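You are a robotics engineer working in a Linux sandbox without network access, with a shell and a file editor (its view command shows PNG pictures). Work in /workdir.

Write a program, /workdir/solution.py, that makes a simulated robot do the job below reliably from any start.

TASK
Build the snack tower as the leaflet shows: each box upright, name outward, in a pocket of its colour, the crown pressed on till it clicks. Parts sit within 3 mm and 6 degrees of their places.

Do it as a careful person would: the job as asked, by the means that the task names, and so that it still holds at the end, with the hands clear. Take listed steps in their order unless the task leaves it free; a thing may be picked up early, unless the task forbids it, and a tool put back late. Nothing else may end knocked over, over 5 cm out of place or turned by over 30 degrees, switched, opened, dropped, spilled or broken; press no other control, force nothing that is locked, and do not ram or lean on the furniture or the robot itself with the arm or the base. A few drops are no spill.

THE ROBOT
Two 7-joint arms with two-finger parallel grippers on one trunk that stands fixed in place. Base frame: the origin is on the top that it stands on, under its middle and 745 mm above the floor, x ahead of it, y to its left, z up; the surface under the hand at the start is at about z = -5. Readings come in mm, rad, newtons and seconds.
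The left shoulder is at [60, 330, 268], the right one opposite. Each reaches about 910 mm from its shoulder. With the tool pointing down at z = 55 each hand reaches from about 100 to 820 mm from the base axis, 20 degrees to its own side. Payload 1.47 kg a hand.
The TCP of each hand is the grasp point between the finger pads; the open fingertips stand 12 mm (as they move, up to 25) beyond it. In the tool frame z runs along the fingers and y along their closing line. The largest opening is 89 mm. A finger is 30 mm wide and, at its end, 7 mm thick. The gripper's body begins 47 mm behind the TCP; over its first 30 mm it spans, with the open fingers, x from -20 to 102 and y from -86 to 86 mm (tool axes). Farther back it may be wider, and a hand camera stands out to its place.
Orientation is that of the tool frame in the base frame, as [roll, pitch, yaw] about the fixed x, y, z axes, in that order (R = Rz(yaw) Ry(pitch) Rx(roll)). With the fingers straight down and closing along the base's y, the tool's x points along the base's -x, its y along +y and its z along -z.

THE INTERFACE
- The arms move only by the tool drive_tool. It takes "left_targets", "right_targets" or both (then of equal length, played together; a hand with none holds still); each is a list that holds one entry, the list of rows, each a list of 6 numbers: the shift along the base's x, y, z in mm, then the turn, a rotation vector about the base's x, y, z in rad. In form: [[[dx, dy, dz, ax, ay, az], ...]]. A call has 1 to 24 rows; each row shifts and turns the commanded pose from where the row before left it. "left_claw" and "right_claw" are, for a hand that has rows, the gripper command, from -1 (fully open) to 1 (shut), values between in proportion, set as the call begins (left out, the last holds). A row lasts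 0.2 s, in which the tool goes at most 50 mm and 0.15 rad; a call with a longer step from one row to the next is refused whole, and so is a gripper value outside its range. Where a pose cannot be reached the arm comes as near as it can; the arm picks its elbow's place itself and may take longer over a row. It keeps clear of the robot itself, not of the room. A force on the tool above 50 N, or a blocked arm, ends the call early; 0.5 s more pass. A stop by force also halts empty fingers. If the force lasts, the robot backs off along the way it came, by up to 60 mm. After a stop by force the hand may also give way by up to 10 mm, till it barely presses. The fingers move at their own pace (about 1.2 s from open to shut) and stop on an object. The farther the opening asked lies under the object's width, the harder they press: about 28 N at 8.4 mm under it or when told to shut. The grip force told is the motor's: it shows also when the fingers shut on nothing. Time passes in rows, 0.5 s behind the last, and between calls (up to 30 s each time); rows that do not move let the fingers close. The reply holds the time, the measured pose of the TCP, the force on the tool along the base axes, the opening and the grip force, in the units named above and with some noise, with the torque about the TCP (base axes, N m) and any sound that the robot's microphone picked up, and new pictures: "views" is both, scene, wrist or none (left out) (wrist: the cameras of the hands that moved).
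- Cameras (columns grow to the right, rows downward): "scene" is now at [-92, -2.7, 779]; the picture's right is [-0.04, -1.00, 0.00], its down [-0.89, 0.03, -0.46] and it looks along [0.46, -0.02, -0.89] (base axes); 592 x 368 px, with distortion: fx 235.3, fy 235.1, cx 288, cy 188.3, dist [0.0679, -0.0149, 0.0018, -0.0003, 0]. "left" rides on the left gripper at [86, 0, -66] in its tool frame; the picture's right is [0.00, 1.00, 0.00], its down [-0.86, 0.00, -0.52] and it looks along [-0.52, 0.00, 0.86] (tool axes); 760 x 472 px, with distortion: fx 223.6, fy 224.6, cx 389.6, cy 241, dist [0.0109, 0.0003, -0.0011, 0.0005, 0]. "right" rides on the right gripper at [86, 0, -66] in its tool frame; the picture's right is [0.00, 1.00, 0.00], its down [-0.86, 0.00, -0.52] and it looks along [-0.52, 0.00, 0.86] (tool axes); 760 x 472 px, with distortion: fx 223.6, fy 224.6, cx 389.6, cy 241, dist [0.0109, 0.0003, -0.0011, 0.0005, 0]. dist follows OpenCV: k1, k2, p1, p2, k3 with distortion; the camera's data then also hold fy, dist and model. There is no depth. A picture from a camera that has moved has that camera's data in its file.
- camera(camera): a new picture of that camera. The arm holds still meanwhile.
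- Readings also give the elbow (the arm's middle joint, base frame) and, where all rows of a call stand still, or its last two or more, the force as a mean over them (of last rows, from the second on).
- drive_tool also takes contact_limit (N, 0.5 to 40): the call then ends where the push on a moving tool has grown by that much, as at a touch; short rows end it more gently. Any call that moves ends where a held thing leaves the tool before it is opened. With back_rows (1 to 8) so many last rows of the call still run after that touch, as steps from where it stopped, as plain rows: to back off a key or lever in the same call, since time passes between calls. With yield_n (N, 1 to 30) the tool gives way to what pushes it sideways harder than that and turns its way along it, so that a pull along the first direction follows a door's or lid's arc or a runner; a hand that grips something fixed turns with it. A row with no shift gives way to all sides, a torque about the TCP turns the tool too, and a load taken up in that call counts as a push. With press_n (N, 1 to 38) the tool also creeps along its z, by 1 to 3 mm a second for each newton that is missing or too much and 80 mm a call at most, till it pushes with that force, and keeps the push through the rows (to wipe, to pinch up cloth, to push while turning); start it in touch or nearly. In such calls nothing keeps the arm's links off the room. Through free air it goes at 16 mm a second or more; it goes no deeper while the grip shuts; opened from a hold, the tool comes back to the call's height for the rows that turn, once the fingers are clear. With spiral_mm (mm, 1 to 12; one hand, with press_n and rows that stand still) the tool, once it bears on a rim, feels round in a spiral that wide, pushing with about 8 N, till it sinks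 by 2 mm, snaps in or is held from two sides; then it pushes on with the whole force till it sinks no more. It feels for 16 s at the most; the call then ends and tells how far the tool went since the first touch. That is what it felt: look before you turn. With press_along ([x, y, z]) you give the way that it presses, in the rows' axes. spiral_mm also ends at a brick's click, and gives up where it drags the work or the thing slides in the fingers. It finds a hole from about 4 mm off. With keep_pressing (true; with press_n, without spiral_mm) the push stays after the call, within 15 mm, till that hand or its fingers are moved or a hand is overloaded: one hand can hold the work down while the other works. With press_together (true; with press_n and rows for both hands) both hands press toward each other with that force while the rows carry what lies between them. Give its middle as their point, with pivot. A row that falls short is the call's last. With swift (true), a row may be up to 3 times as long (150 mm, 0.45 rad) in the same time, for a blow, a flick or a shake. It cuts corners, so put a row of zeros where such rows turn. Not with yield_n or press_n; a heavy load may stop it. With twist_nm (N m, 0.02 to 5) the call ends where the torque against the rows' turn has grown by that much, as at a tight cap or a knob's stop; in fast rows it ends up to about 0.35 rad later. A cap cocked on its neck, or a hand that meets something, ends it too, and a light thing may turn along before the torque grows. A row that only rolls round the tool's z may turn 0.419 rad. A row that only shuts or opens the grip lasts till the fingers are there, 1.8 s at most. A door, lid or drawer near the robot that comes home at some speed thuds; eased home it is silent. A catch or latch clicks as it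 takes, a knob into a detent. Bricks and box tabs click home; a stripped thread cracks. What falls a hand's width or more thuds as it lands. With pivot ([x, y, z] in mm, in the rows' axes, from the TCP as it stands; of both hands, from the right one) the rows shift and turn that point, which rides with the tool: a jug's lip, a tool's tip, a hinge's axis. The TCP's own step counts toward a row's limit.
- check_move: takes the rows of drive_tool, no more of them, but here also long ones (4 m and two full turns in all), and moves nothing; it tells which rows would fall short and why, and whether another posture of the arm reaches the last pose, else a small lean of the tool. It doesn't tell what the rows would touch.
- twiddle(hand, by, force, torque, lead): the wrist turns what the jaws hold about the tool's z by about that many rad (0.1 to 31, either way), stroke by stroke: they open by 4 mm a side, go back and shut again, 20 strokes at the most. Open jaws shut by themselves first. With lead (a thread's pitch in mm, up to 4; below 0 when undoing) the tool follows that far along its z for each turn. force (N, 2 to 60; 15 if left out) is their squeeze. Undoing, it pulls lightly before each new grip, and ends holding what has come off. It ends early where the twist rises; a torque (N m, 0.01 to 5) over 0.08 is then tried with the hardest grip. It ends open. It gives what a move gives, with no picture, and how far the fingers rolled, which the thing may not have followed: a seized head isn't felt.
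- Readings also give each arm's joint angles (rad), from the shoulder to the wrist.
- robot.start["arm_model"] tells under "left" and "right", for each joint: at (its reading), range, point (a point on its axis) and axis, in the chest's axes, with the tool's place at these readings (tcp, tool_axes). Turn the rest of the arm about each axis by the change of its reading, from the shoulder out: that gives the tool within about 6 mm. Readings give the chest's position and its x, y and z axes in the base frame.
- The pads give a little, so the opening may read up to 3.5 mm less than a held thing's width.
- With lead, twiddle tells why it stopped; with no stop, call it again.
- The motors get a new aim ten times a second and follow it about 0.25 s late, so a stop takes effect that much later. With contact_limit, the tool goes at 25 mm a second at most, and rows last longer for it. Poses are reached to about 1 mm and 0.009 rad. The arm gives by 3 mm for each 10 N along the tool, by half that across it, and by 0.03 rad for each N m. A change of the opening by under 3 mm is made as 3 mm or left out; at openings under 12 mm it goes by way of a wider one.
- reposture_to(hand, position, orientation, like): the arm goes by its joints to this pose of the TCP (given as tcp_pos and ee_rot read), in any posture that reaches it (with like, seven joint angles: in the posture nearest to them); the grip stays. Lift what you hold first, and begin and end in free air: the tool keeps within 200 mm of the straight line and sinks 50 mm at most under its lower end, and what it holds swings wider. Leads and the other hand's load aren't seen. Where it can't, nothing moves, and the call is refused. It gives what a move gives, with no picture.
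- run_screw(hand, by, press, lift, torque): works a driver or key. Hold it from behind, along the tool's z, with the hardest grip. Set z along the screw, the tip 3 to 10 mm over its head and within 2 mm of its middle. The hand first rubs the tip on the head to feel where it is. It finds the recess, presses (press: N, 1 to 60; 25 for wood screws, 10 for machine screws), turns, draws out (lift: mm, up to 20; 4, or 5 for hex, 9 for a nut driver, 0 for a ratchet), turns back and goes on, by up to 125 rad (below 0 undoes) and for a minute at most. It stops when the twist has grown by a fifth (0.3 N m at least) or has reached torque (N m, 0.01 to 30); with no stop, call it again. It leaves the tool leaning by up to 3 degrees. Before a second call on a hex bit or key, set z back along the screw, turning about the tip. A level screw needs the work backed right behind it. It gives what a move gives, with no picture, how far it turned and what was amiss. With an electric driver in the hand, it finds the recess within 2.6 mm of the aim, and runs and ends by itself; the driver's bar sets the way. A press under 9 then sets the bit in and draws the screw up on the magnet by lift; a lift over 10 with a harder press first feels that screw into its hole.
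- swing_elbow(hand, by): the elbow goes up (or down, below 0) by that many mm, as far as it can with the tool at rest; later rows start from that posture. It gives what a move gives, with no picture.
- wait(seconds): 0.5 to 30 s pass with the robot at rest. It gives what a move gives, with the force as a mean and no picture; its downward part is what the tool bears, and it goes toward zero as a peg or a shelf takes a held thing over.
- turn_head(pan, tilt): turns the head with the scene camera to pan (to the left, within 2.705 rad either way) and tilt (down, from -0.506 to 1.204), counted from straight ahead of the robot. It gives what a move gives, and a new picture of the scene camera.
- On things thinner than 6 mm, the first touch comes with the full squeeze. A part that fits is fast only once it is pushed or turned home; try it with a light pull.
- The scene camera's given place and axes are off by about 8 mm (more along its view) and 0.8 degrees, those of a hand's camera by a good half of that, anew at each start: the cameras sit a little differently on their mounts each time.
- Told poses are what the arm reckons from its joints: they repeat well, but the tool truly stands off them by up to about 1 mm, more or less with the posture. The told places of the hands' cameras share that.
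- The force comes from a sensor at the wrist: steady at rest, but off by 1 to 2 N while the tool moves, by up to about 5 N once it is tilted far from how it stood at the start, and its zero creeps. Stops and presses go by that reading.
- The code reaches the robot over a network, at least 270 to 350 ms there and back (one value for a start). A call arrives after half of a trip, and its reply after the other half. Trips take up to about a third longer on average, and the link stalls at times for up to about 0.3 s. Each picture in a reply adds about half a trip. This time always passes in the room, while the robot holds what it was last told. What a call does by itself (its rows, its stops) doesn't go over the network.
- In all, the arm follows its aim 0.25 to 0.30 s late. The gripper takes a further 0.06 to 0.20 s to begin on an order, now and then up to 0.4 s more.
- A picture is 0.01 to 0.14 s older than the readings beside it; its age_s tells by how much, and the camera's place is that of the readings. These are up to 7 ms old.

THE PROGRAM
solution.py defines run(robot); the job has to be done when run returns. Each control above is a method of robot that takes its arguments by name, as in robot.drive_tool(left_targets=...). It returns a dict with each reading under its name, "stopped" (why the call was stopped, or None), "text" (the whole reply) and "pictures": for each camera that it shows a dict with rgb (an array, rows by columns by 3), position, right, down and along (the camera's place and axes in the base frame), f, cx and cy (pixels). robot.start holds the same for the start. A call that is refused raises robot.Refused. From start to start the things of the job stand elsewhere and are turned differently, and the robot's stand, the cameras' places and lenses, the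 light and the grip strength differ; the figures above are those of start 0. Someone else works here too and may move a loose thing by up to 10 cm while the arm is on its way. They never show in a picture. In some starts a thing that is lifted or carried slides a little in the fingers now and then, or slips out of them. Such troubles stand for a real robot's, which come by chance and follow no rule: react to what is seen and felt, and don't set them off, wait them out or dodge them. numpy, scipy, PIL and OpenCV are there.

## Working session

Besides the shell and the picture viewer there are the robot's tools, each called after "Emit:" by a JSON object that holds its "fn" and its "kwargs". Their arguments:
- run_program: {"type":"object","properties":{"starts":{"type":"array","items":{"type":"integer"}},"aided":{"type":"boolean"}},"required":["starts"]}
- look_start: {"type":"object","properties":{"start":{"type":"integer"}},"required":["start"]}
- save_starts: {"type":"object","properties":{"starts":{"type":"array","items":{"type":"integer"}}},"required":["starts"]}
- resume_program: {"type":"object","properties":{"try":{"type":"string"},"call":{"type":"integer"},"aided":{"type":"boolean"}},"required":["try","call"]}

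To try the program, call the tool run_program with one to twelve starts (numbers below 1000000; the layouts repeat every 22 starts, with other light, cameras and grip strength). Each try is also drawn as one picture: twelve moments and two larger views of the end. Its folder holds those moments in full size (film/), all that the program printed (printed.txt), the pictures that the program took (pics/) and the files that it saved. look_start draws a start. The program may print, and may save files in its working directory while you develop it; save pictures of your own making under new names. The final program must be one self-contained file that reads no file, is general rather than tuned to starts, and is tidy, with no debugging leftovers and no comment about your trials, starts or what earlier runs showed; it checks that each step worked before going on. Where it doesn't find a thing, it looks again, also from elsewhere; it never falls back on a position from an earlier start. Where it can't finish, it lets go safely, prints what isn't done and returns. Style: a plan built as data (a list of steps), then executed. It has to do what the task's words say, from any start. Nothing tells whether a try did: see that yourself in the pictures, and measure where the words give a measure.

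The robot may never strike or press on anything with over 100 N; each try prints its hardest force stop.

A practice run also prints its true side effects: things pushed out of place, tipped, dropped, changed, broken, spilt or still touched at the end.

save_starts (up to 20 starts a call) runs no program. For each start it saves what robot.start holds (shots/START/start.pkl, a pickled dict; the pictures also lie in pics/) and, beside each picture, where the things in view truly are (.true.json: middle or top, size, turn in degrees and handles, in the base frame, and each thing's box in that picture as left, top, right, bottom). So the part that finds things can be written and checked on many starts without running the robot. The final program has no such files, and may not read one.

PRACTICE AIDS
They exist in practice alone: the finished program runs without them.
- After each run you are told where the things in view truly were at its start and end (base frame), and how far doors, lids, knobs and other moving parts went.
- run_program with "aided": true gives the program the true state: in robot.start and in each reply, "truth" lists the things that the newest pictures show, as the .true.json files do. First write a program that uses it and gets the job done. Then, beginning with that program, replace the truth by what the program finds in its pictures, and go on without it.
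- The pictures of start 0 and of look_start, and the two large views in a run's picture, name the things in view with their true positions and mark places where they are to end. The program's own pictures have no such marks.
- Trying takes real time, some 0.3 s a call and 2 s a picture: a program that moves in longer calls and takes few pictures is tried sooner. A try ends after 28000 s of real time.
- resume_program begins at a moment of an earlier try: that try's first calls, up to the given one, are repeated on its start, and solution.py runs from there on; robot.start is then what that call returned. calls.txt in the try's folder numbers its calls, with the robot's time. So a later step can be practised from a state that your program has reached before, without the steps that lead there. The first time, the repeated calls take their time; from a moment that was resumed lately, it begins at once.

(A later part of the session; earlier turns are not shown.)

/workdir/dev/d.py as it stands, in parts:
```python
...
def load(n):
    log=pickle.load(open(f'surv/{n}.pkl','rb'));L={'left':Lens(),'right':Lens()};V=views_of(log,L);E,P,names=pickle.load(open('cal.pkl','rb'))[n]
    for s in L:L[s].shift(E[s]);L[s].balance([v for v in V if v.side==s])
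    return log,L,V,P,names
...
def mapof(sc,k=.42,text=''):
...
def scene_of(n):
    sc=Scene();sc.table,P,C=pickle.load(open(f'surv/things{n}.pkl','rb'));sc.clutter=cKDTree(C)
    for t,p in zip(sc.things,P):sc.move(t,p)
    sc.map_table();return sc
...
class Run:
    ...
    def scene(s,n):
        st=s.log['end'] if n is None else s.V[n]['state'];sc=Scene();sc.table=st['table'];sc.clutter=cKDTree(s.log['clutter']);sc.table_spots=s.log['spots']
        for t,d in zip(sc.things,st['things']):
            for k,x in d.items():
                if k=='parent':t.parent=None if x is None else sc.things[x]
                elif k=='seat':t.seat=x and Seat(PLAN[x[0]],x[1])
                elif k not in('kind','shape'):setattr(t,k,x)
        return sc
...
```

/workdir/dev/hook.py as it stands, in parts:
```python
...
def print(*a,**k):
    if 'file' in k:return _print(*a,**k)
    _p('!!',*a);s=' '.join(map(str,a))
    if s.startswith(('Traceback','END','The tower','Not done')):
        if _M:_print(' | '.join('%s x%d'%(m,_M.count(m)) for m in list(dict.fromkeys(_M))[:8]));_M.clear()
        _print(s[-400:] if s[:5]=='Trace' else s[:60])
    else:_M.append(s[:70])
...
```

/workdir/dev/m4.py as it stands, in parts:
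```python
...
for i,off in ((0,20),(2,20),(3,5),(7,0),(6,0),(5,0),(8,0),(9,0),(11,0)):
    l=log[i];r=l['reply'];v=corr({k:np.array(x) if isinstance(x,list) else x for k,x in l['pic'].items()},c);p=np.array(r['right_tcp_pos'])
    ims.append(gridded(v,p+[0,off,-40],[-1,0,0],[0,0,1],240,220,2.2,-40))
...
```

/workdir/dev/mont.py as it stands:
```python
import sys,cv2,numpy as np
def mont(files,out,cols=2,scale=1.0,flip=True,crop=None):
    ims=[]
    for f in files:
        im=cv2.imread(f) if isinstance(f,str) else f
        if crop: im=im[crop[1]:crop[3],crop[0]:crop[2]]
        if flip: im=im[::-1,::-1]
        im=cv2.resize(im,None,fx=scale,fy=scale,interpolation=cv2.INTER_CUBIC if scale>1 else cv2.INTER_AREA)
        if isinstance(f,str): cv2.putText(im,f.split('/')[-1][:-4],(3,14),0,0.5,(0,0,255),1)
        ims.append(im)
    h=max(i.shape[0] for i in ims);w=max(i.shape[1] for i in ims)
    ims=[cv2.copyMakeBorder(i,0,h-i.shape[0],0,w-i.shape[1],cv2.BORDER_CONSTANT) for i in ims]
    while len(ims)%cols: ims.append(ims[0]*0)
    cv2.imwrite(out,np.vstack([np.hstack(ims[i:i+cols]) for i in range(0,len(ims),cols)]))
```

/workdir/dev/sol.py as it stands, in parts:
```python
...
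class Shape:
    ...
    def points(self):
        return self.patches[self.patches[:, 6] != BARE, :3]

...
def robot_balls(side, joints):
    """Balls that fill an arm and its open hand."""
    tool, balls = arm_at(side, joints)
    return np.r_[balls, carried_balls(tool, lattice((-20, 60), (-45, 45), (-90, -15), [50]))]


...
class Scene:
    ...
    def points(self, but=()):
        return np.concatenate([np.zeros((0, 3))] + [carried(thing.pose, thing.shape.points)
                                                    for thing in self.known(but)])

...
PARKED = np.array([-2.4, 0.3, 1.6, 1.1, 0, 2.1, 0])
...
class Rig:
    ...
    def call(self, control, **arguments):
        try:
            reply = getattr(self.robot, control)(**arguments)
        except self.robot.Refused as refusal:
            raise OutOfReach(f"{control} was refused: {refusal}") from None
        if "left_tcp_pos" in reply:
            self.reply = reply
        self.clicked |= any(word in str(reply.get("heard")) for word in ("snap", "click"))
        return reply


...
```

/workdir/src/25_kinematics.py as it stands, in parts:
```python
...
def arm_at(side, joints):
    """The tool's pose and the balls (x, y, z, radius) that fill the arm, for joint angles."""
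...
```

```bash
cd /workdir && cat src/05_plan.py src/40_kinds.py; cat dev/hook.py; cat dev/d.py
```

```text
# ---------------------------------------------------------------- the job

# A seat lies at a radius and height from the part named by "on", at each of the turns (degrees)
# from the front of the part named by "facing"; the part "sighted_by" shows where that is.
Step = namedtuple("Step", "action part on facing sighted_by radius height turns",
                  defaults=(None,) * 6)
Seat = namedtuple("Seat", "step turned")
QUARTERS = (0, 90, 180, 270)
PLAN = [
    Step("survey", "table"),
    Step("stand", "base"),
    Step("fit", "drum", "base", "base", "base", 0, 14, QUARTERS),
    Step("fit", "yellow box", "base", "base", "base", 68, 14, QUARTERS),
    Step("fit", "green box", "base", "base", "base", 68, 14, (45, 135, 225, 315)),
    Step("inspect", "base"),
    Step("fit", "large hoop", "base", "base", "base", 0, 30, (0,)),
    Step("centre", "large hoop"),
    Step("fit", "tier", "drum", "base", "base", 0, 79, QUARTERS),
    Step("fit", "purple box", "tier", "tier", "tier", 37, 5.7, QUARTERS),
    Step("inspect", "tier"),
    Step("fit", "small hoop", "tier", "base", "tier", 0, 19.5, (0,)),
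    Step("centre", "small hoop"),
    Step("fit", "crown", "tier", "base", "tier", 0, 72, QUARTERS),
    Step("press", "crown"),
    Step("fit", "topper", "crown", "base", "crown", 0, 14, (0,)),
    Step("inspect", "crown"),
]


# ---------------------------------------------------------------- the parts and how to hold them

Grip = namedtuple("Grip", "tool width cost")


def grips_at(centre, headings, width, cost=0.0, depth=11, most=180):
    """Grips whose fingertips reach so deep past a point of a part, tilted up to so many degrees.

    At heading 0 the fingers close along the part's y.
    """
    tilts = [tilt for tilt in range(-165, 181, 15) if abs(tilt) <= most]
    return [Grip(frame(centre, turn(2, heading) @ turn(1, tilt) @ turn(2, flip) @ DOWN)
                 @ frame((depth - tip_reach(width)) * Z), width, cost)
            for heading, tilt, flip in lattice(headings, tilts, (0, 180)) * DEG]


def box_grips(height):
    grips = []
    for level, extra in ((height - 15, 0), (height / 2, 3), (20, 5)):
        for aside in (0, -1, 1, -1.7, 1.7):
            grips += grips_at((12 * aside, 0, level), [0], 18, extra + 3 * abs(aside))
            grips += grips_at((0, 5 * aside, level), [90], 42, extra + 1 + abs(aside))
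    return grips


def hoop_grips(radius, top, bow):
    """By the bow, best with the camera over the ring, or else by the band."""
    grips = (grips_at((0, -radius - 14, bow), [90], 2 * bow, 0, 0.27 * bow, 0)
             + grips_at((0, -radius - 14, 1.15 * bow), [90], 2 * bow, 3, 6, 45))
    return ([grip._replace(cost=grip.cost + 6 * (grip.tool[1, 0] < 0)) for grip in grips]
            + [grip for heading in range(45, 316, 30) for grip in grips_at(
                turn(2, heading * DEG) @ (0, 0.5 - radius, top - 3), [heading], 4, 8, 8, 30)])


class Kind:
    """A kind of part.

    usual: how well its colours and its edges match in a good sighting.
    squeeze: by how much the fingers are told to close past its width.
    sinks: how far it goes down into its seat from where it could first touch.
    swivel: by how many degrees it may turn about the fingers; 0 if they square it up.
    blur: the shift in the hand (mm, degrees) that cannot be told from the dent of the grip.
    play: by how much its pose may be off when it is looked at again.
    rests: the ways, other than upright, in which it can lie on the table.
    twins: the turns that leave its outline, but not its colours, as they are.
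    plain_radius: within this radius, its colours are the same for all twins.
    vague_turns: turns about its axis that only its edges tell apart.
    """

    def __init__(self, name, shape, usual, grips=(), squeeze=9, sinks=17, swivel=1.5, count=1,
                 blur=(0, 0), play=loose(2, 4, 1.2), rests=(), twins=(np.eye(4),), plain_radius=0,
                 vague_turns=()):
        self.name, self.shape, self.count, self.grips, self.blur = name, shape, count, grips, blur
        self.usual_quality, self.usual_support = usual
        self.squeeze, self.sinks, self.swivel, self.play = squeeze, sinks, swivel, play
        self.twins, self.vague_turns = np.array(twins), np.array(vague_turns) * DEG
        self.telling_patches = shape.patches[length(shape.patches[:, :2]) >= plain_radius]
        self.rests = [np.eye(4)]
        for axis, degrees in rests:
            rotation = turn(axis, degrees * DEG)
            points = shape.points @ rotation.T
            self.rests.append(frame(-np.r_[points[:, :2].mean(0), points[:, 2].min()], rotation))


def box_kind(name, colour, height, quality):
    return Kind(name, box_shape(colour, height), (quality, 0.75), box_grips(height), squeeze=5,
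                swivel=0, count=4, rests=[(0, 90), (0, -90), (1, 90), (1, -90), (0, 180)],
                blur=(1.6, 1.5), twins=spin([0, np.pi]), vague_turns=(-30, -15, 15, 30))


def hoop_kind(name, radius, bow, squeeze, sinks, blur):
    return Kind(name, hoop_shape(radius, 17.8, bow), (0.75, 0.8), hoop_grips(radius, 17.8, bow),
                squeeze, sinks, play=loose(2, 0, 1.2), twins=spin(np.arange(0, 360, 1.5) * DEG),
                blur=blur, plain_radius=radius + 1)


ALL_ROUND = range(0, 180, 15)
KINDS = {kind.name: kind for kind in (
    Kind("base", base_shape(), (0.5, 0.85), grips_at((0, 0, 26), (0, 90), 14, 0, 6, 30),
         twins=spin([0, np.pi / 4])),
    Kind("tier", tier_shape(), (0.4, 0.82), grips_at((0, 0, 54), ALL_ROUND, 24),
         rests=[(0, 132)], vague_turns=range(15, 90, 15)),
    hoop_kind("large hoop", 84.2, 26, 9, 60, (0, 0)),
    hoop_kind("small hoop", 55.7, 20, 6, 48, (3, 2.5)),
    Kind("drum", drum_shape(), (0.85, 0.78), grips_at((0, 0, 60), ALL_ROUND, 56),
         rests=[(0, 90)], vague_turns=range(15, 90, 15)),
    box_kind("yellow box", YELLOW, 75, 0.8), box_kind("green box", GREEN, 75, 0.7),
    box_kind("purple box", LILAC, 62, 0.7),
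    Kind("crown", crown_shape(), (0.9, 0.8), grips_at((0, 0, 18), ALL_ROUND, 38), sinks=11,
         rests=[(0, 90), (0, 180)]),
    Kind("holder", holder_shape(), (0.8, 0.8)),
    Kind("topper", topper_shape(), (0.6, 0.7), grips_at((0, -0.6, 69), [0], 5, most=90),
         play=loose(1, 4, 0.5, 1.5), rests=[(0, 90), (0, -90)], twins=spin([0, np.pi])))}


# ---- dev hooks
import pickle as _pk, time as _tm, traceback as _tb, sys as _sys
np.set_printoptions(suppress=True, precision=1, linewidth=170)
_LOG=[];_B=[];_F=[]
def _p(*a):
    if not _F:_F.append(open('trace.txt','w'))
    print(*a,file=_F[0],flush=True)
_print=print
_M=[]
def print(*a,**k):
    if 'file' in k:return _print(*a,**k)
    _p('!!',*a);s=' '.join(map(str,a))
    if s.startswith(('Traceback','END','The tower','Not done')):
        if _M:_print(' | '.join('%s x%d'%(m,_M.count(m)) for m in list(dict.fromkeys(_M))[:8]));_M.clear()
        _print(s[-400:] if s[:5]=='Trace' else s[:60])
    else:_M.append(s[:70])
def _tw(a,b,axes=np.eye(4)):
    t=twist_between(a,b);R=axes[:3,:3];return np.r_[t[:3]@R,t[3:]@R/DEG].round(1)
def _state():
    b=_B[0];sc=b.scene;ix=lambda t:None if t is None else sc.things.index(t)
    return dict(table=sc.table,things=[dict(vars(t),kind=None,shape=None,parent=ix(t.parent),seat=t.seat and (PLAN.index(t.seat.step),t.seat.turned)) for t in sc.things],
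      arms={s:dict(error=a.lens.error,white=a.lens.white,load=ix(a.load),held=a.held,way_out=a.way_out) for s,a in b.rig.arms.items()},call=_N[0],done=len(b.done))
_N=[0]
def _wrap(cls,name,after=None,before=None):
    f=getattr(cls,name)
    def g(*a,**k):
        c=before(*a,**k) if before else None
        try:r=f(*a,**k)
        except OutOfReach as e:
            if name=='call':_N[0]-=1;_p('   REFUSED',_N[0],str(e)[-50:],k.get('hand'),np.round(k.get('position',0)),np.round(k.get('like',0),2).tolist(),'from',a[0].arms[k.get('hand','left')].joints.round(2).tolist())
            raise
        if after:after(r,c,*a,**k)
        return r
    setattr(cls,name,g)
def _call(r,c,s,control,**k):
    if r.get('stopped') and 'changed by as much' not in r['stopped'] or r.get('heard'):_p('   call',_N[0],control,r.get('stopped'),r.get('heard'))
    if 'spiral_mm' in k:_p('   SPIRAL',_N[0],[l for l in r['text'].split('\n') if not l.startswith(('left_','right_','chest','head','time','left j','right j'))][:3])
    if control=='reposture_to' and abs(s.arms[k['hand']].joints-k['like']).max()>.25:_p('   POSTURE',_N[0],np.round(k['like'],2).tolist(),s.arms[k['hand']].joints.round(2).tolist())
def _count(*a,**k):_N[0]+=1
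_wrap(Rig,'call',_call,_count)
def _look(v,c,a):
    pic=a.rig.reply['pictures'][a.side]
    _LOG.append(dict(side=a.side,pic={k:x for k,x in pic.items() if k!='rgb'},tool=v.tool,gap=a.gap,balls=v.balls,state=_state(),truth=a.rig.reply.get('truth'),by=_sys._getframe(2).f_code.co_name));v.n=len(_LOG)-1
_wrap(Arm,'look',_look)
def _track(r,c,s,t,views,*a,**k):
    f=max(_J,key=lambda f:f.merit) if r and np.allclose(_J[-1].pose,t.pose) else _J[0];_LOG[views[-1].n].setdefault('tracked',[]).append((s.things.index(t),c,f.pose))
    if len(views)<8 or not r:_p('   track',t.name,[v.n for v in views],'OK' if r else 'LOST','m%.2f q%.2f s%.2f w%d n%d'%(f.merit,f.quality,f.support,f.weight,f.count),_tw(c,t.pose if r else f.pose,views[-1].tool),*(['off',_tw(s.seat_pose(t.seat),t.pose,s.seat_pose(t.seat))] if t.seat else []))
_wrap(Scene,'track',_track,lambda s,t,*a,**k:(_J.clear(),t.pose)[1])
_J=[]
_wrap(Scene,'judge',lambda r,*a,**k:_J.append(r))
def _carry(s,m,*a):
    if m:
        ln=lambda s:round(np.degrees(np.arccos(-s.tool[2,2].clip(-1,1))))
        _p('MOVE call %d t%d %s %s %s c%.0f w%d g%d lean %d/%d'%(_N[0],s.rig.reply['time'],m.source.thing.name,m.side,m.goal.seat.turned if m.goal.seat else 'RELAY',m.cost,m.grip.width,m.grip.cost,ln(m.pick),ln(m.place)),m.source.pose[:3,3],m.goal.pose[:3,3]);_ST[_N[0]]=_state()
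_ST={}
_wrap(Builder,'carry',None,_carry);_wrap(Builder,'slide',None,_carry)
_wrap(Builder,'take',lambda r,c,s,a,m:_p('   held gap %.1f F %.1f'%(a.gap,a.reading('grasp_force')),_tw(inverse(m.grip.tool),a.held)))
_wrap(Arm,'feel',lambda r,c,a,p,*x,**k:_p('   feel',x,r,_tw(p,a.tool),a.reading('ft_force')))
_wrap(Builder,'__init__',lambda r,c,s,*a:_B.insert(0,s))
_do=Builder.do
def _do2(b,step):
    R=globals().get('RESUME')
    if R:
        L=_pk.loads(R[0]);st=L['states'][R[1]]
        if not b.done:
            sc=b.scene;sc.table=st['table'];sc.clutter=cKDTree(L['clutter']);sc.table_spots=L['spots'];_N[0]=R[1]
            for t,d in zip(sc.things,st['things']):
                for k,x in d.items():
                    if k=='parent':t.parent=None if x is None else sc.things[x]
                    elif k=='seat':t.seat=x and Seat(PLAN[x[0]],x[1])
                    elif k not in('kind','shape'):setattr(t,k,x)
            for s,a in b.rig.arms.items():a.lens.shift(st['arms'][s]['error']);a.lens.white=st['arms'][s]['white']
        if len(b.done)<st['done']:b.done.append(step);return True
    _p('STEP call %d t%d'%(_N[0],b.rig.reply['time']),step.action,step.part);_ST[_N[0]]=_state()
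    return _do(b,step)
Builder.do=_do2
_run=run
def run(robot):
    t0=_tm.time()
    try:_run(robot)
    except Exception:print(_tb.format_exc())
    finally:
        sc=_B[0].scene
        _pk.dump(dict(views=_LOG,states=_ST,end=_state(),clutter=sc.clutter.data,spots=sc.table_spots),open('log.pkl','wb'))
        print('END real %d cpu %d sim %d calls %d pics %d'%(_tm.time()-t0,_tm.process_time(),_B[0].rig.reply['time'],_N[0],len(_LOG)))
import pickle,time,sys
from sol import *
from mont import mont
np.set_printoptions(suppress=True,precision=2,linewidth=170)
def toolof(r,s): return frame(r[s+'_tcp_pos'],Rotation.from_euler('xyz',r[s+'_ee_rot']).as_matrix())
def views_of(log,lenses):
    V=[]
    for l in log:
        s=l.get('side','left')
        if s+'_tcp_pos' in l.get('reply',{}): t,g=toolof(l['reply'],s),l['reply'][s+'_finger_gap']
        elif 'pos' in l: t,g=frame(l['pos'],Rotation.from_euler('xyz',l['rot']).as_matrix()),l.get('gap',89)
        else: t,g=frame(l['pic']['position'],np.array([l['pic'][k] for k in ('right','down','along')]).T)@inverse(frame((86.7,.2,-65.8),np.array([[0,1,0],[-.857,0,-.515],[-.515,0,.857]]).T)),89
        balls=TRUNK_BALLS
        if s+'_tcp_pos' in l.get('reply',{}):
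            for a in SIDES:
                T,b=arm_at(a,np.array(l['reply'][a+'_joint angles']));balls=np.r_[balls,b[:8]] if a==s else np.r_[balls,b,carried_balls(T,hand_balls(89)[-14:])]
        v=View(l['pic'],lenses[s],t,g,balls);v.side=s;V.append(v)
    return V
def truepose(t):
    T=frame([*t['centre'][:2],t['foot_top_z'][0]],turn(2,t['yaw']*DEG))
    return T@frame((0,6.2,0)) if 'hoop' in t['name'] else T
def overlay(v,shape,pose,bodies=[],S=400,r=None,text=''):
    e=EdgeSearch(v,shape,pose,2,bodies)
    uv=v.project(carried(pose,shape.edges[:,:3]))[0].clip(0,v.size);ctr=(uv.max(0)+uv.min(0))/2;r=r or (uv.max(0)-uv.min(0)).max()/2+10;k=S/(2*r)
    M=np.array([[-k,0,S/2+k*ctr[0]],[0,-k,S/2+k*ctr[1]]])
    im=cv2.warpAffine(v.rgb[:,:,::-1].copy(),M,(S,S),flags=cv2.INTER_CUBIC)
    if e.count:
        pl,w=e.nearest(np.zeros(e.count),.8)
        for q,ww in zip(e.pixels@M[:,:2].T+M[:,2],w): cv2.circle(im,(int(round(q[0])),int(round(q[1]))),1,(255,255,0) if ww>.4 else (0,0,255),-1)
    cv2.putText(im,text,(3,14),0,.5,(0,0,255),1)
    return im
def xyzw(T): return np.r_[T[:3,3],np.degrees(np.arctan2(T[1,0],T[0,0])),np.degrees(np.arccos(np.clip(T[2,2],-1,1)))].round(1)
def lens0():
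    L={'left':Lens(),'right':Lens()};c=pickle.load(open('c0.pkl','rb'))[2];L['left'].shift(np.r_[c[:3],c[3:]/100]);return L
def ortho(v,o,ex,ey,w,h,k,step=10):
    U,W=np.meshgrid((np.arange(int(w*k))-w*k/2)/k,(h*k-np.arange(int(h*k)))/k)
    P=np.array(o)+U[...,None]*np.array(ex)+W[...,None]*np.array(ey)
    im=cv2.remap(v.rgb[:,:,::-1].copy(),v.project(P)[0].astype(np.float32),None,cv2.INTER_CUBIC);ov=im.copy()
    if step:
        for z in range(0,int(h),step): cv2.line(ov,(0,int((h-z)*k)),(im.shape[1],int((h-z)*k)),(255,255,0),1)
        for x in range(-int(w/2)//step*step,int(w/2)+1,step): cv2.line(ov,(int((x+w/2)*k),0),(int((x+w/2)*k),im.shape[0]),(255,255,0) if x else (0,0,255),1)
    return cv2.addWeighted(im,.65,ov,.35,0)
PAL=np.array([(0,0,0),(200,200,200),(255,128,0),(0,255,255),(0,160,0),(255,150,180),(160,0,120),(150,150,255),(120,0,255),(0,100,180),(255,255,255)],np.uint8)
def load(n):
    log=pickle.load(open(f'surv/{n}.pkl','rb'));L={'left':Lens(),'right':Lens()};V=views_of(log,L);E,P,names=pickle.load(open('cal.pkl','rb'))[n]
    for s in L:L[s].shift(E[s]);L[s].balance([v for v in V if v.side==s])
    return log,L,V,P,names
NM={'tower base':'base','tower drum':'drum','upper tier':'tier','wafer snack box':'yellow box','cracker snack box':'green box','coconut snack box':'purple box','large ribbon hoop':'large hoop','small ribbon hoop':'small hoop'}
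def mapof(sc,k=.42,text=''):
    im=np.full((int(1100*k),int(1800*k),3),255,np.uint8);px=lambda P:np.c_[(1000-P[:,1])*k,(900-P[:,0])*k].astype(int)
    C=sc.clutter.data;C=C[np.argsort(C[:,2])];col=cv2.applyColorMap((C[:,2]/450*255).clip(0,255).astype(np.uint8)[:,None],cv2.COLORMAP_JET)[:,0]
    for p,c in zip(px(C),col):cv2.circle(im,tuple(map(int,p)),1,tuple(map(int,c)),-1)
    for p in px(TRUNK.data[::5]):cv2.circle(im,tuple(map(int,p)),0,(0,0,0),-1)
    for t in sc.known():
        for p,c in zip(px(carried(t.pose,t.shape.patches[:,:3])),t.shape.patches[:,6].astype(int)):
            if c<10:cv2.circle(im,tuple(map(int,p)),0,tuple(int(x*.85) for x in PAL[c]),-1)
    cv2.putText(im,text,(5,25),0,.8,(0,0,0),2);im[-1]=0;im[:,-1]=0
    return im

def scene_of(n):
    sc=Scene();sc.table,P,C=pickle.load(open(f'surv/things{n}.pkl','rb'));sc.clutter=cKDTree(C)
    for t,p in zip(sc.things,P):sc.move(t,p)
    sc.map_table();return sc
import glob
class Run:
    def __init__(s,name):
        s.dir=glob.glob(f'/workdir/runs/{name}')[0];s.log=pickle.load(open(s.dir+'/log.pkl','rb'));s.V=s.log['views']
        s.files=sorted([f for f in glob.glob(s.dir+'/pics/*.png') if not f.split('/')[-1].startswith('000')],key=lambda f:int(f.split('/')[-1].split('_')[0]))
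        s.L={a:Lens() for a in SIDES}
        for a in SIDES:e=s.log['end']['arms'][a];s.L[a].shift(e['error']);s.L[a].white=e['white']
    def view(s,n):
        l=s.V[n];v=View(dict(l['pic'],rgb=cv2.imread(s.files[n])[:,:,::-1]),s.L[l['side']],l['tool'],l['gap'],l['balls']);v.n=n;v.side=l['side'];return v
    def scene(s,n):
        st=s.log['end'] if n is None else s.V[n]['state'];sc=Scene();sc.table=st['table'];sc.clutter=cKDTree(s.log['clutter']);sc.table_spots=s.log['spots']
        for t,d in zip(sc.things,st['things']):
            for k,x in d.items():
                if k=='parent':t.parent=None if x is None else sc.things[x]
                elif k=='seat':t.seat=x and Seat(PLAN[x[0]],x[1])
                elif k not in('kind','shape'):setattr(t,k,x)
        return sc
    def show(s,n,k=0,S=380,**kw):
        sc=s.scene(n);i,a,b=s.V[n]['tracked'][k];t=sc.things[i]
        return overlay(s.view(n),t.shape,b,sc.bodies([t]),S,text=f'{n} {t.name}',**kw)
def scene_at(R,call):
    R.V.append(dict(state=R.log['states'][call]));sc=R.scene(len(R.V)-1);R.V.pop();return sc
```

```bash
cd /workdir && ls runs/022_start5 && grep -n -E "call [0-9]+ (reposture|drive)|POSTURE|REFUSED|!!" runs/022_start5/trace.txt | cut -c1-260 | head -40; sed -n 205,222p runs/022_start5/calls.txt | cut -c1-300
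```

```text
calls.txt
film
film.png
log.pkl
pics
printed.txt
solution.py
trace.txt
2:   call 42 reposture_to stopped (left hand): the force on the tool passed its limit at 92 N (the readings are from after the stop); the commanded pose is now the measured one None
3:   POSTURE 42 [-0.61, 0.57, 0.78, 1.06, 0.01, 1.68, 0.6] [-0.86, 0.52, 0.86, 1.06, 0.03, 1.75, 0.51]
4:   call 43 reposture_to stopped (left hand): the force on the tool passed its limit at 65 N (the readings are from after the stop); the commanded pose is now the measured one None
5:   POSTURE 43 [1.11, 0.65, 0.0, 1.39, -0.0, 1.1, 0.37] [-0.89, 0.41, 0.82, 1.23, 0.11, 1.58, 0.52]
6:   call 44 reposture_to stopped (left hand): the force on the tool passed its limit at 55 N (the readings are from after the stop); the commanded pose is now the measured one None
7:   POSTURE 44 [1.13, 0.75, 0.0, 1.05, -0.0, 1.34, 1.18] [-0.88, 0.36, 0.81, 1.31, 0.13, 1.49, 0.57]
8:   call 45 reposture_to stopped (left hand): the force on the tool passed its limit at 70 N (the readings are from after the stop); the commanded pose is now the measured one None
9:   POSTURE 45 [1.06, 0.55, -0.0, 1.38, 0.0, 1.21, 0.32] [-0.81, 0.24, 0.73, 1.48, 0.2, 1.31, 0.56]
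10:   call 46 reposture_to stopped (left hand): the force on the tool passed its limit at 77 N (the readings are from after the stop); the commanded pose is now the measured one None
11:   POSTURE 46 [1.07, 0.67, -0.0, 0.99, 0.0, 1.48, 1.12] [-0.49, 0.24, 0.59, 1.48, 0.2, 1.25, 0.69]
25:   call 67 drive_tool stopped in row 3 (right hand): it sank and bears again, or is held from two sides; the commanded pose is now the measured one None
130:   call 213 reposture_to stopped (left hand): the force on the tool passed its limit at 60 N (the readings are from after the stop); the commanded pose is now the measured one None
131:!! fit green box: the left arm was stopped on its way
190:!! fit tier: a part is no longer where it was
272:!! fit small hoop: the small hoop stands otherwise than it did
321:   call 495 drive_tool None snap
342:!! The tower is built.
343:!! END real 1230 cpu 91 sim 1097 calls 524 pics 144
205 457.7 s drive_tool
206 459.1 s drive_tool
207 461.7 s drive_tool
208 464.7 s drive_tool
209 466.4 s drive_tool
210 468.6 s drive_tool
211 469.8 s drive_tool
212 474.5 s drive_tool
213 477.5 s reposture_to
214 492.2 s drive_tool
215 495.1 s reposture_to
216 495.4 s check_move
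217 496.5 s drive_tool
218 498.2 s drive_tool
219 499.5 s drive_tool
220 502.2 s drive_tool
221 504.4 s drive_tool
222 506.5 s drive_tool
```

```bash
cd /workdir && for s in 2 4 7 8 12 14 16 18 20; do echo == $s; grep -n -E "call [0-9]+ (reposture|drive)" runs/022_start$s/trace.txt | grep -v "None" | cut -c1-200 | head -5;  grep -n -E "call [0-9]+ (reposture|drive).*(force|block)" runs/022_start$s/trace.txt | cut -c1-200 | head -5; done
```

```text
== 2
== 4
== 7
148:   call 263 reposture_to stopped (left hand): the held thing left the tool; the commanded pose is now the measured one thud
== 8
== 12
24:   call 75 reposture_to stopped (left hand): the held thing left the tool; the commanded pose is now the measured one thud
== 14
== 16
== 18
== 20
```

```bash
cd /workdir/dev && cat ../src/25_kinematics.py && cat > t43.py <<'E'
from d import *
R=Run('022_start5');sc=R.scene(20)
for n in range(14,24):
    l=R.V[n];print(n,l['side'],l['state']['call'],l['tool'][:3,3],l['by'])
for q in ([-0.61, 0.57, 0.78, 1.06, 0.01, 1.68, 0.6],[-0.86, 0.52, 0.86, 1.06, 0.03, 1.75, 0.51],[-0.89, 0.41, 0.82, 1.23, 0.11, 1.58, 0.52],[-0.88, 0.36, 0.81, 1.31, 0.13, 1.49, 0.57],[-0.81, 0.24, 0.73, 1.48, 0.2, 1.31, 0.56],[-0.49, 0.24, 0.59, 1.48, 0.2, 1.25, 0.69]):
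    T,b=arm_at('left',np.array(q));print(T[:3,3],T[:3,2],T[:3,0]);
print(b)
cv2.imwrite('/tmp/a.png',mapof(sc,.6))
E
OMP_NUM_THREADS=1 python t43.py
```

```text
# ---------------------------------------------------------------- the robot's build

SIDES = ("left", "right")
SHOULDERS = {"left": np.array([60.0, 330, 268]), "right": np.array([60.0, -330, 268])}
SIGNS = {"left": np.array([-1, 1, -1, 1, -1, 1, -1]), "right": np.ones(7)}
UPPER_ARM, FOREARM, WRIST = np.array([[52.5, 0, 293], [-77.5, 0, 342.5], [-76, 0, 246.8]])
JOINT_RANGE = np.array([[-2.9, -1.95, -2.9, 0.55, -2.9, -1.55, -2.9],
                        [2.9, 2.0, 2.9, 3.08, 2.9, 3.0, 2.9]])
DOWN = turn(1, np.pi)


def arm_at(side, joints):
    """The tool's pose and the balls (x, y, z, radius) that fill the arm, for joint angles."""
    q = np.moveaxis(joints * SIGNS[side], -1, 0)
    shoulder = frame(SHOULDERS[side], turn(2, q[0]) @ turn(1, q[1]))
    upper = shoulder @ spin(q[2])
    fore = upper @ frame(UPPER_ARM, turn(1, q[3]))
    wrist = fore @ frame(FOREARM, turn(2, q[4]) @ turn(1, q[5]))
    centres = np.concatenate([
        carried(shoulder, [(0, 65 * SIGNS[side][0], 0), (0, 35 * SIGNS[side][0], 75)]),
        carried(upper, [(0, 0, 150), (20, 0, 225), UPPER_ARM]),
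        carried(fore, [(-65, 0, 60), (-77, 0, 130), (-77, 0, 200), (-77, 0, 270), FOREARM]),
        carried(wrist, [(-76, 0, 0), (-76, 0, 55)])], -2)
    radii = np.broadcast_to([75, 70, 65, 70, 75, 65, 55, 58, 58, 62, 48, 42], centres.shape[:-1])
    return wrist @ frame(WRIST, turn(2, q[6] - np.pi)), np.append(centres, radii[..., None], -1)


def postures_for(side, tool, q7):
    """The joint angles that give a tool pose, for each angle of the last joint that allows it."""
    wrist = tool[:3, :3] @ turn(2, np.pi - q7)
    span = tool[:3, 3] - wrist @ WRIST - SHOULDERS[side]
    a, b = length(UPPER_ARM), length(FOREARM)
    bend = np.arctan2(UPPER_ARM[0], UPPER_ARM[2]) - np.arctan2(FOREARM[0], FOREARM[2])
    with np.errstate(invalid="ignore", divide="ignore"):
        q4 = np.arccos((length(span) ** 2 - a * a - b * b) / (2 * a * b)) + bend
        in_fore, in_wrist = turn(1, -q4) @ UPPER_ARM + FOREARM, np.einsum("nji,nj->ni", wrist, span)
        q5 = np.arcsin(-in_wrist[:, 1] / in_fore[:, 0])
        q6 = (np.arctan2(in_fore[:, 0] * np.cos(q5), in_fore[:, 2])
              - np.arctan2(in_wrist[:, 0], in_wrist[:, 2]) + np.pi) % (2 * np.pi) - np.pi
        upper = wrist @ turn(1, -q6) @ turn(2, -q5) @ turn(1, -q4)
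        sign = np.where(upper[:, 2, 0] > 0, -1, 1)
        q = np.c_[np.arctan2(sign * upper[:, 1, 2], sign * upper[:, 0, 2]),
                  sign * np.arccos(upper[:, 2, 2]),
                  np.arctan2(sign * upper[:, 2, 1], -sign * upper[:, 2, 0]), q4, q5, q6, q7]
        return q[((q > JOINT_RANGE[0]) & (q < JOINT_RANGE[1])).all(1)] * SIGNS[side]


def joints_for(side, tool, near=None):
    """Joint angles for a tool pose: elbow up, or nearest to those given; None if out of reach."""
    best, spans = (np.zeros(7), (2.89, 0.03)) if near is None else (near, (0.7, 0.01))
    for span in spans:
        q = postures_for(side, tool, best[6] * SIGNS[side][6] + np.linspace(-span, span, 161))
        if not len(q):
            return None
        best = q[np.argmin(q[:, 2] ** 2 + 2 * q[:, 4] ** 2 if near is None else length(q - near))]
    return best


@lru_cache(maxsize=None)
def hand_balls(gap):
    """Balls (x, y, z, radius) that fill the hand at an opening, in the tool's frame."""
    tip, half = tip_reach(gap), gap / 2
    joint = np.array([0, half + 12, tip - 47])
    knuckle = np.array([0, np.interp(gap, (0, 45, 89), (44, 65, 79)),
                        np.interp(gap, (0, 45, 89), (-43, -51, -68))])
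    jaw = [(lattice((-11.5, -4, 4, 11.5), [half + 3.5], [tip - 3.5]), 3.7),
           (lattice((-9, 0, 9), [half + 6.5], tip - np.array([15, 24, 33, 42])), 6.7),
           (joint + np.linspace(0, 1, 5)[:, None] * (knuckle - joint), 9.5)]
    parts = jaw + [(centres * (1, -1, 1), radius) for centres, radius in jaw] + [
        (lattice((-12, 10), (-41, -20, 0, 20, 41), [-59]), 13),
        (lattice([0], (-24, 0, 24), (-82, -110)), 31), (lattice([0], (-14, 14), (-138, -165)), 40),
        (np.array([(-40, 0, -90), (-40, 0, -108)]), 21), (np.array([(88, 0, -80)]), 24),
        (np.array([(60, 0, -102)]), 12)]
    return np.concatenate([np.c_[centres, np.full(len(centres), radius)] for centres, radius in parts])


def carried_balls(pose, balls):
    centres = carried(pose, balls[:, :3])
    return np.append(centres, np.broadcast_to(balls[:, 3:], centres.shape[:-1] + (1,)), -1)


def robot_balls(side, joints):
    """Balls that fill an arm and its open hand."""
    tool, balls = arm_at(side, joints)
    return np.r_[balls, carried_balls(tool, lattice((-20, 60), (-45, 45), (-90, -15), [50]))]


def gap_between(balls, others):
    balls = balls.reshape(-1, 1, 4)
    return (length(balls[..., :3] - others[:, :3]) - balls[..., 3] - others[:, 3]).min()


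def trunk_points():
    """Points on the parts of the robot that never move: the arms' columns and the head's stand."""
    column, stand = Shape(pitch=6), Shape(pitch=6)
    column.lathe([(64, 0), (66, 50), (66, 320)], ANY)
    stand.lathe([(52, 0), (52, 90)], ANY)
    stand.block((-113, -33, 84), (75, 33, 105), ANY)
    stand.block((-38, -14, 105), (22, 14, 800), ANY)
    points = stand.patches[:, :3] - 0.17 * np.maximum(stand.patches[:, 2:3] - 108, 0) * X
    return np.concatenate([points] + [column.patches[:, :3] + shoulder * (1, 1, 0)
                                      for shoulder in SHOULDERS.values()])


TRUNK = cKDTree(trunk_points())
TRUNK_BALLS = np.r_[lattice([60], (-330, 330), np.arange(0, 290, 40), [52]),
                    lattice([0], [0], (20, 60), [48]), lattice((-80, -30, 10, 50), [0], [95], [32]),
                    [(10 - 0.17 * z, 0, z, 26) for z in range(130, 500, 35)]]

14 right 32 [ 450.2 -480.4  319.5] view_from
15 right 34 [ 436.6 -442.7  320. ] survey_views
16 right 36 [ 282.4 -420.   137.5] view_from
17 right 38 [ 361.8 -433.4  137.4] view_from
18 right 40 [ 333.1 -358.   137.1] view_from
19 left 48 [ 390.6 -177.   264. ] view_from
20 right 54 [ 463.1 -352.7  177.1] approach
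21 right 56 [ 463.4 -352.4   98. ] approach
22 right 62 [ 325.7 -406.5  191.2] sight
23 right 64 [ 326.  -406.2  100.1] sight
[634.72 317.79 363.22] [-0.06 -0.38 -0.92] [ 0.87  0.44 -0.24]
[603.44 412.79 397.27] [ 0.   -0.4  -0.91] [ 0.84  0.49 -0.22]
[613.55 401.87 390.31] [ 0.09 -0.39 -0.92] [ 0.81  0.56 -0.16]
[620.81 386.82 385.28] [ 0.13 -0.37 -0.92] [ 0.78  0.61 -0.14]
[629.62 356.67 373.12] [ 0.2  -0.32 -0.92] [ 0.77  0.64 -0.05]
[640.53 250.62 367.6 ] [ 0.18 -0.33 -0.93] [ 0.79  0.6  -0.06]
[[ 90.59 272.65 268.    75.  ]
 [ 92.2  307.51 340.85  70.  ]
 [ 91.46 346.78 413.7   65.  ]
 [126.67 352.95 482.6   70.  ]
 [172.59 356.95 542.23  75.  ]
 [239.76 358.82 599.76  65.  ]
 [310.44 353.24 603.97  55.  ]
 [379.67 346.21 596.37  58.  ]
 [448.9  339.18 588.77  58.  ]
 [520.66 331.96 581.38  62.  ]
 [595.23 332.27 596.06  48.  ]
 [605.32 314.08 545.15  42.  ]]
```

View /tmp/a.png

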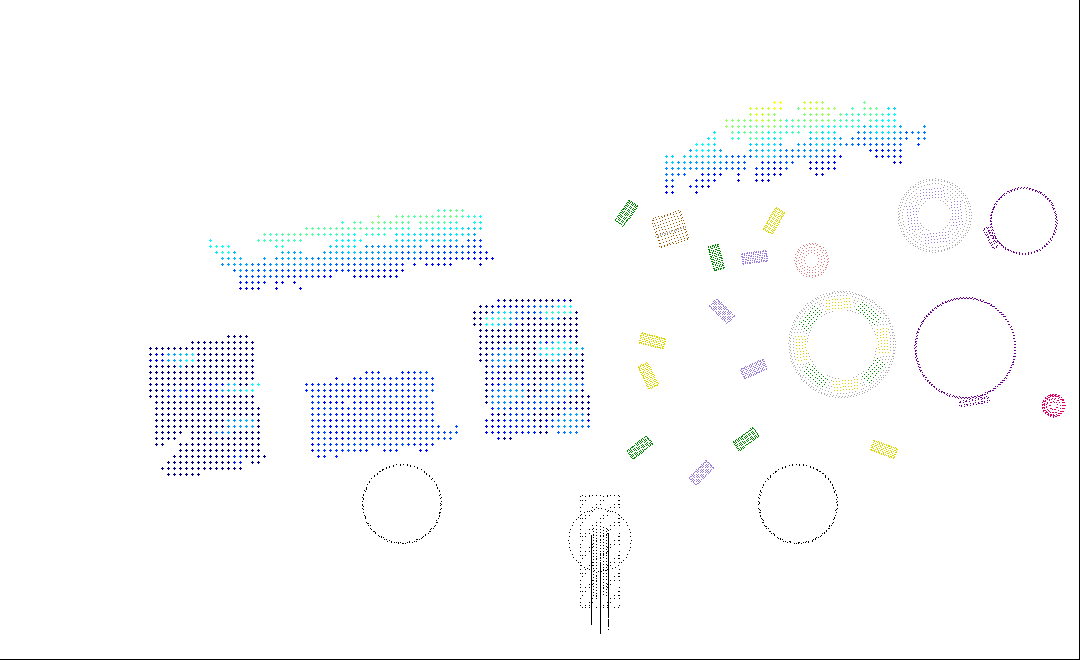

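```bash
cd /workdir/dev && ls ../runs/022_start5/film ../runs/022_start5/pics | head -30; cat > t43.py <<'E'
from d import *
R=Run('022_start5')
a=cv2.imread(R.dir+'/pics/000_scene.png');a=cv2.resize(a,(1184,736))
b=cv2.imread(sorted(glob.glob(R.dir+'/film/*'))[1]);print(b.shape)
b=cv2.resize(b,(int(b.shape[1]*736/b.shape[0]),736))
cv2.imwrite('/tmp/a.png',cv2.resize(np.hstack([a,b]),None,fx=.75,fy=.75))
E
OMP_NUM_THREADS=1 python t43.py
```

```text
../runs/022_start5/film:
00_0s.png
01_44s.png
02_99s.png
03_157s.png
04_204s.png
05_286s.png
06_354s.png
07_492s.png
08_608s.png
09_840s.png
10_985s.png
11_1098s.png

../runs/022_start5/pics:
000_left.json
000_left.png
000_right.json
000_right.png
000_scene.json
000_scene.png
004_left.json
004_left.png
006_left.json
006_left.png
009_left.json
009_left.png
011_left.json
011_left.png
014_left.json
(400, 640, 3)
```

View /tmp/a.png

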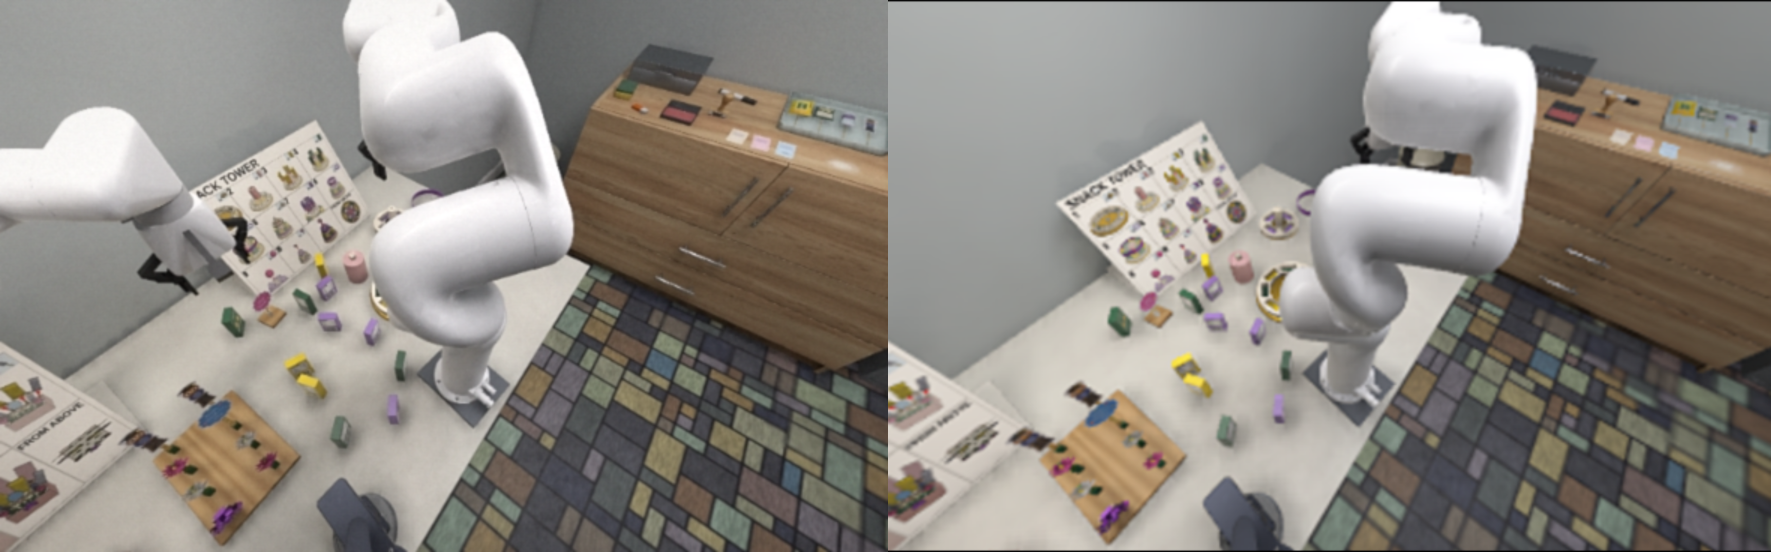

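```bash
cd /workdir/dev && cat mont.py; ls ../shots | head -30 | tr '\n' ' '; cat > t43.py <<'E'
from d import *
print(arm_at('left',PARKED)[0][:3],arm_at('right',PARKED)[0][:3,3]);b=robot_balls('left',PARKED);print((b[:,:3]+b[:,3:]).max(0),(b[:,:3]-b[:,3:]).min(0))
ims=[]
for n in range(22):
    sc=scene_of(n);P=sc.points();C=sc.clutter.data
    st=pickle.load(open(f'../shots/{n}/start.pkl','rb'))
    print(n,'parts x',P[:,0].min().round(),P[:,0].max().round(),'y',P[:,1].min().round(),P[:,1].max().round(),'clutter x',C[:,0].max().round(),'y',C[:,1].min().round(),C[:,1].max().round(),'hands',np.round(st['left_tcp_pos']),np.round(st['right_tcp_pos']))
    im=cv2.resize(st['pictures']['scene']['rgb'][:,:,::-1],(390,242));cv2.putText(im,str(n),(5,22),0,.8,(0,0,255),2);ims.append(im)
ims+=[ims[0]*0]*3
cv2.imwrite('/tmp/a.png',np.vstack([np.hstack(ims[i:i+5]) for i in range(0,25,5)]))
E
OMP_NUM_THREADS=1 python t43.py
```

```text
import sys,cv2,numpy as np
def mont(files,out,cols=2,scale=1.0,flip=True,crop=None):
    ims=[]
    for f in files:
        im=cv2.imread(f) if isinstance(f,str) else f
        if crop: im=im[crop[1]:crop[3],crop[0]:crop[2]]
        if flip: im=im[::-1,::-1]
        im=cv2.resize(im,None,fx=scale,fy=scale,interpolation=cv2.INTER_CUBIC if scale>1 else cv2.INTER_AREA)
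        if isinstance(f,str): cv2.putText(im,f.split('/')[-1][:-4],(3,14),0,0.5,(0,0,255),1)
        ims.append(im)
    h=max(i.shape[0] for i in ims);w=max(i.shape[1] for i in ims)
    ims=[cv2.copyMakeBorder(i,0,h-i.shape[0],0,w-i.shape[1],cv2.BORDER_CONSTANT) for i in ims]
    while len(ims)%cols: ims.append(ims[0]*0)
    cv2.imwrite(out,np.vstack([np.hstack(ims[i:i+cols]) for i in range(0,len(ims),cols)]))
0 1 10 11 12 13 14 15 16 17 18 19 2 20 21 3 4 5 6 7 8 9 [[  0.71   0.68   0.18 269.1 ]
 [  0.71  -0.67  -0.24 659.06]
 [ -0.05   0.3   -0.95 526.02]] [ 269.1  -659.06  526.02]
[389.68 803.08 827.1 ] [-45.12 294.94 193.  ]
0 parts x 49.0 639.0 y -325.0 424.0 clutter x 740.0 y -800.0 850.0 hands [377. 269. 346.] [463.  -2. 294.]
1 parts x 67.0 572.0 y -778.0 71.0 clutter x 740.0 y -530.0 770.0 hands [458. -67. 261.] [ 396. -510.  331.]
2 parts x 68.0 633.0 y -736.0 69.0 clutter x 780.0 y -400.0 790.0 hands [458. -68. 216.] [ 274. -412.  270.]
3 parts x 156.0 548.0 y -513.0 281.0 clutter x 720.0 y -800.0 810.0 hands [387.  62. 308.] [ 382. -262.  313.]
4 parts x 14.0 602.0 y -733.0 1.0 clutter x 730.0 y -430.0 790.0 hands [462. -29. 300.] [ 407. -495.  288.]
5 parts x 92.0 601.0 y -775.0 -25.0 clutter x 740.0 y -540.0 750.0 hands [456. -83. 274.] [ 387. -470.  343.]
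6 parts x 87.0 669.0 y -590.0 143.0 clutter x 710.0 y -750.0 800.0 hands [463.   0. 330.] [ 484. -403.  266.]
7 parts x -1.0 515.0 y -773.0 -38.0 clutter x 680.0 y -590.0 750.0 hands [454. -89. 295.] [ 550. -330.  216.]
8 parts x 16.0 508.0 y -646.0 207.0 clutter x 730.0 y -440.0 890.0 hands [389. -47. 280.] [ 377. -464.  293.]
9 parts x -34.0 508.0 y -737.0 51.0 clutter x 680.0 y -800.0 790.0 hands [390. -34. 282.] [ 352. -426.  339.]
10 parts x -2.0 459.0 y -763.0 85.0 clutter x 680.0 y -790.0 800.0 hands [384. -77. 311.] [ 186. -710.  307.]
11 parts x 42.0 592.0 y -351.0 466.0 clutter x 740.0 y -800.0 880.0 hands [415. 206. 296.] [ 430. -172.  278.]
12 parts x 73.0 584.0 y -693.0 113.0 clutter x 720.0 y -800.0 820.0 hands [463.  -0. 314.] [ 351. -536.  326.]
13 parts x 75.0 586.0 y -501.0 293.0 clutter x 730.0 y -780.0 810.0 hands [375. 114. 340.] [ 437. -285.  324.]
14 parts x -19.0 507.0 y -692.0 135.0 clutter x 720.0 y -800.0 840.0 hands [386. -64. 329.] [ 414. -503.  259.]
15 parts x 54.0 642.0 y -478.0 311.0 clutter x 720.0 y -800.0 940.0 hands [437. 151. 235.] [ 434. -236.  289.]
16 parts x 55.0 629.0 y -493.0 270.0 clutter x 700.0 y -790.0 920.0 hands [436. 155. 272.] [ 507. -296.  245.]
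17 parts x 50.0 661.0 y -672.0 87.0 clutter x 760.0 y -350.0 810.0 hands [456. -76. 261.] [ 349. -480.  346.]
18 parts x 78.0 514.0 y -566.0 227.0 clutter x 720.0 y -800.0 960.0 hands [463.  15. 275.] [ 361. -290.  321.]
19 parts x 63.0 620.0 y -411.0 388.0 clutter x 730.0 y -800.0 1000.0 hands [413. 208. 253.] [ 427. -181.  249.]
20 parts x -34.0 600.0 y -310.0 451.0 clutter x 710.0 y -800.0 860.0 hands [382. 261. 312.] [382. -84. 334.]
21 parts x 34.0 596.0 y -392.0 363.0 clutter x 730.0 y -800.0 1020.0 hands [426. 180. 286.] [ 430. -171.  290.]
```

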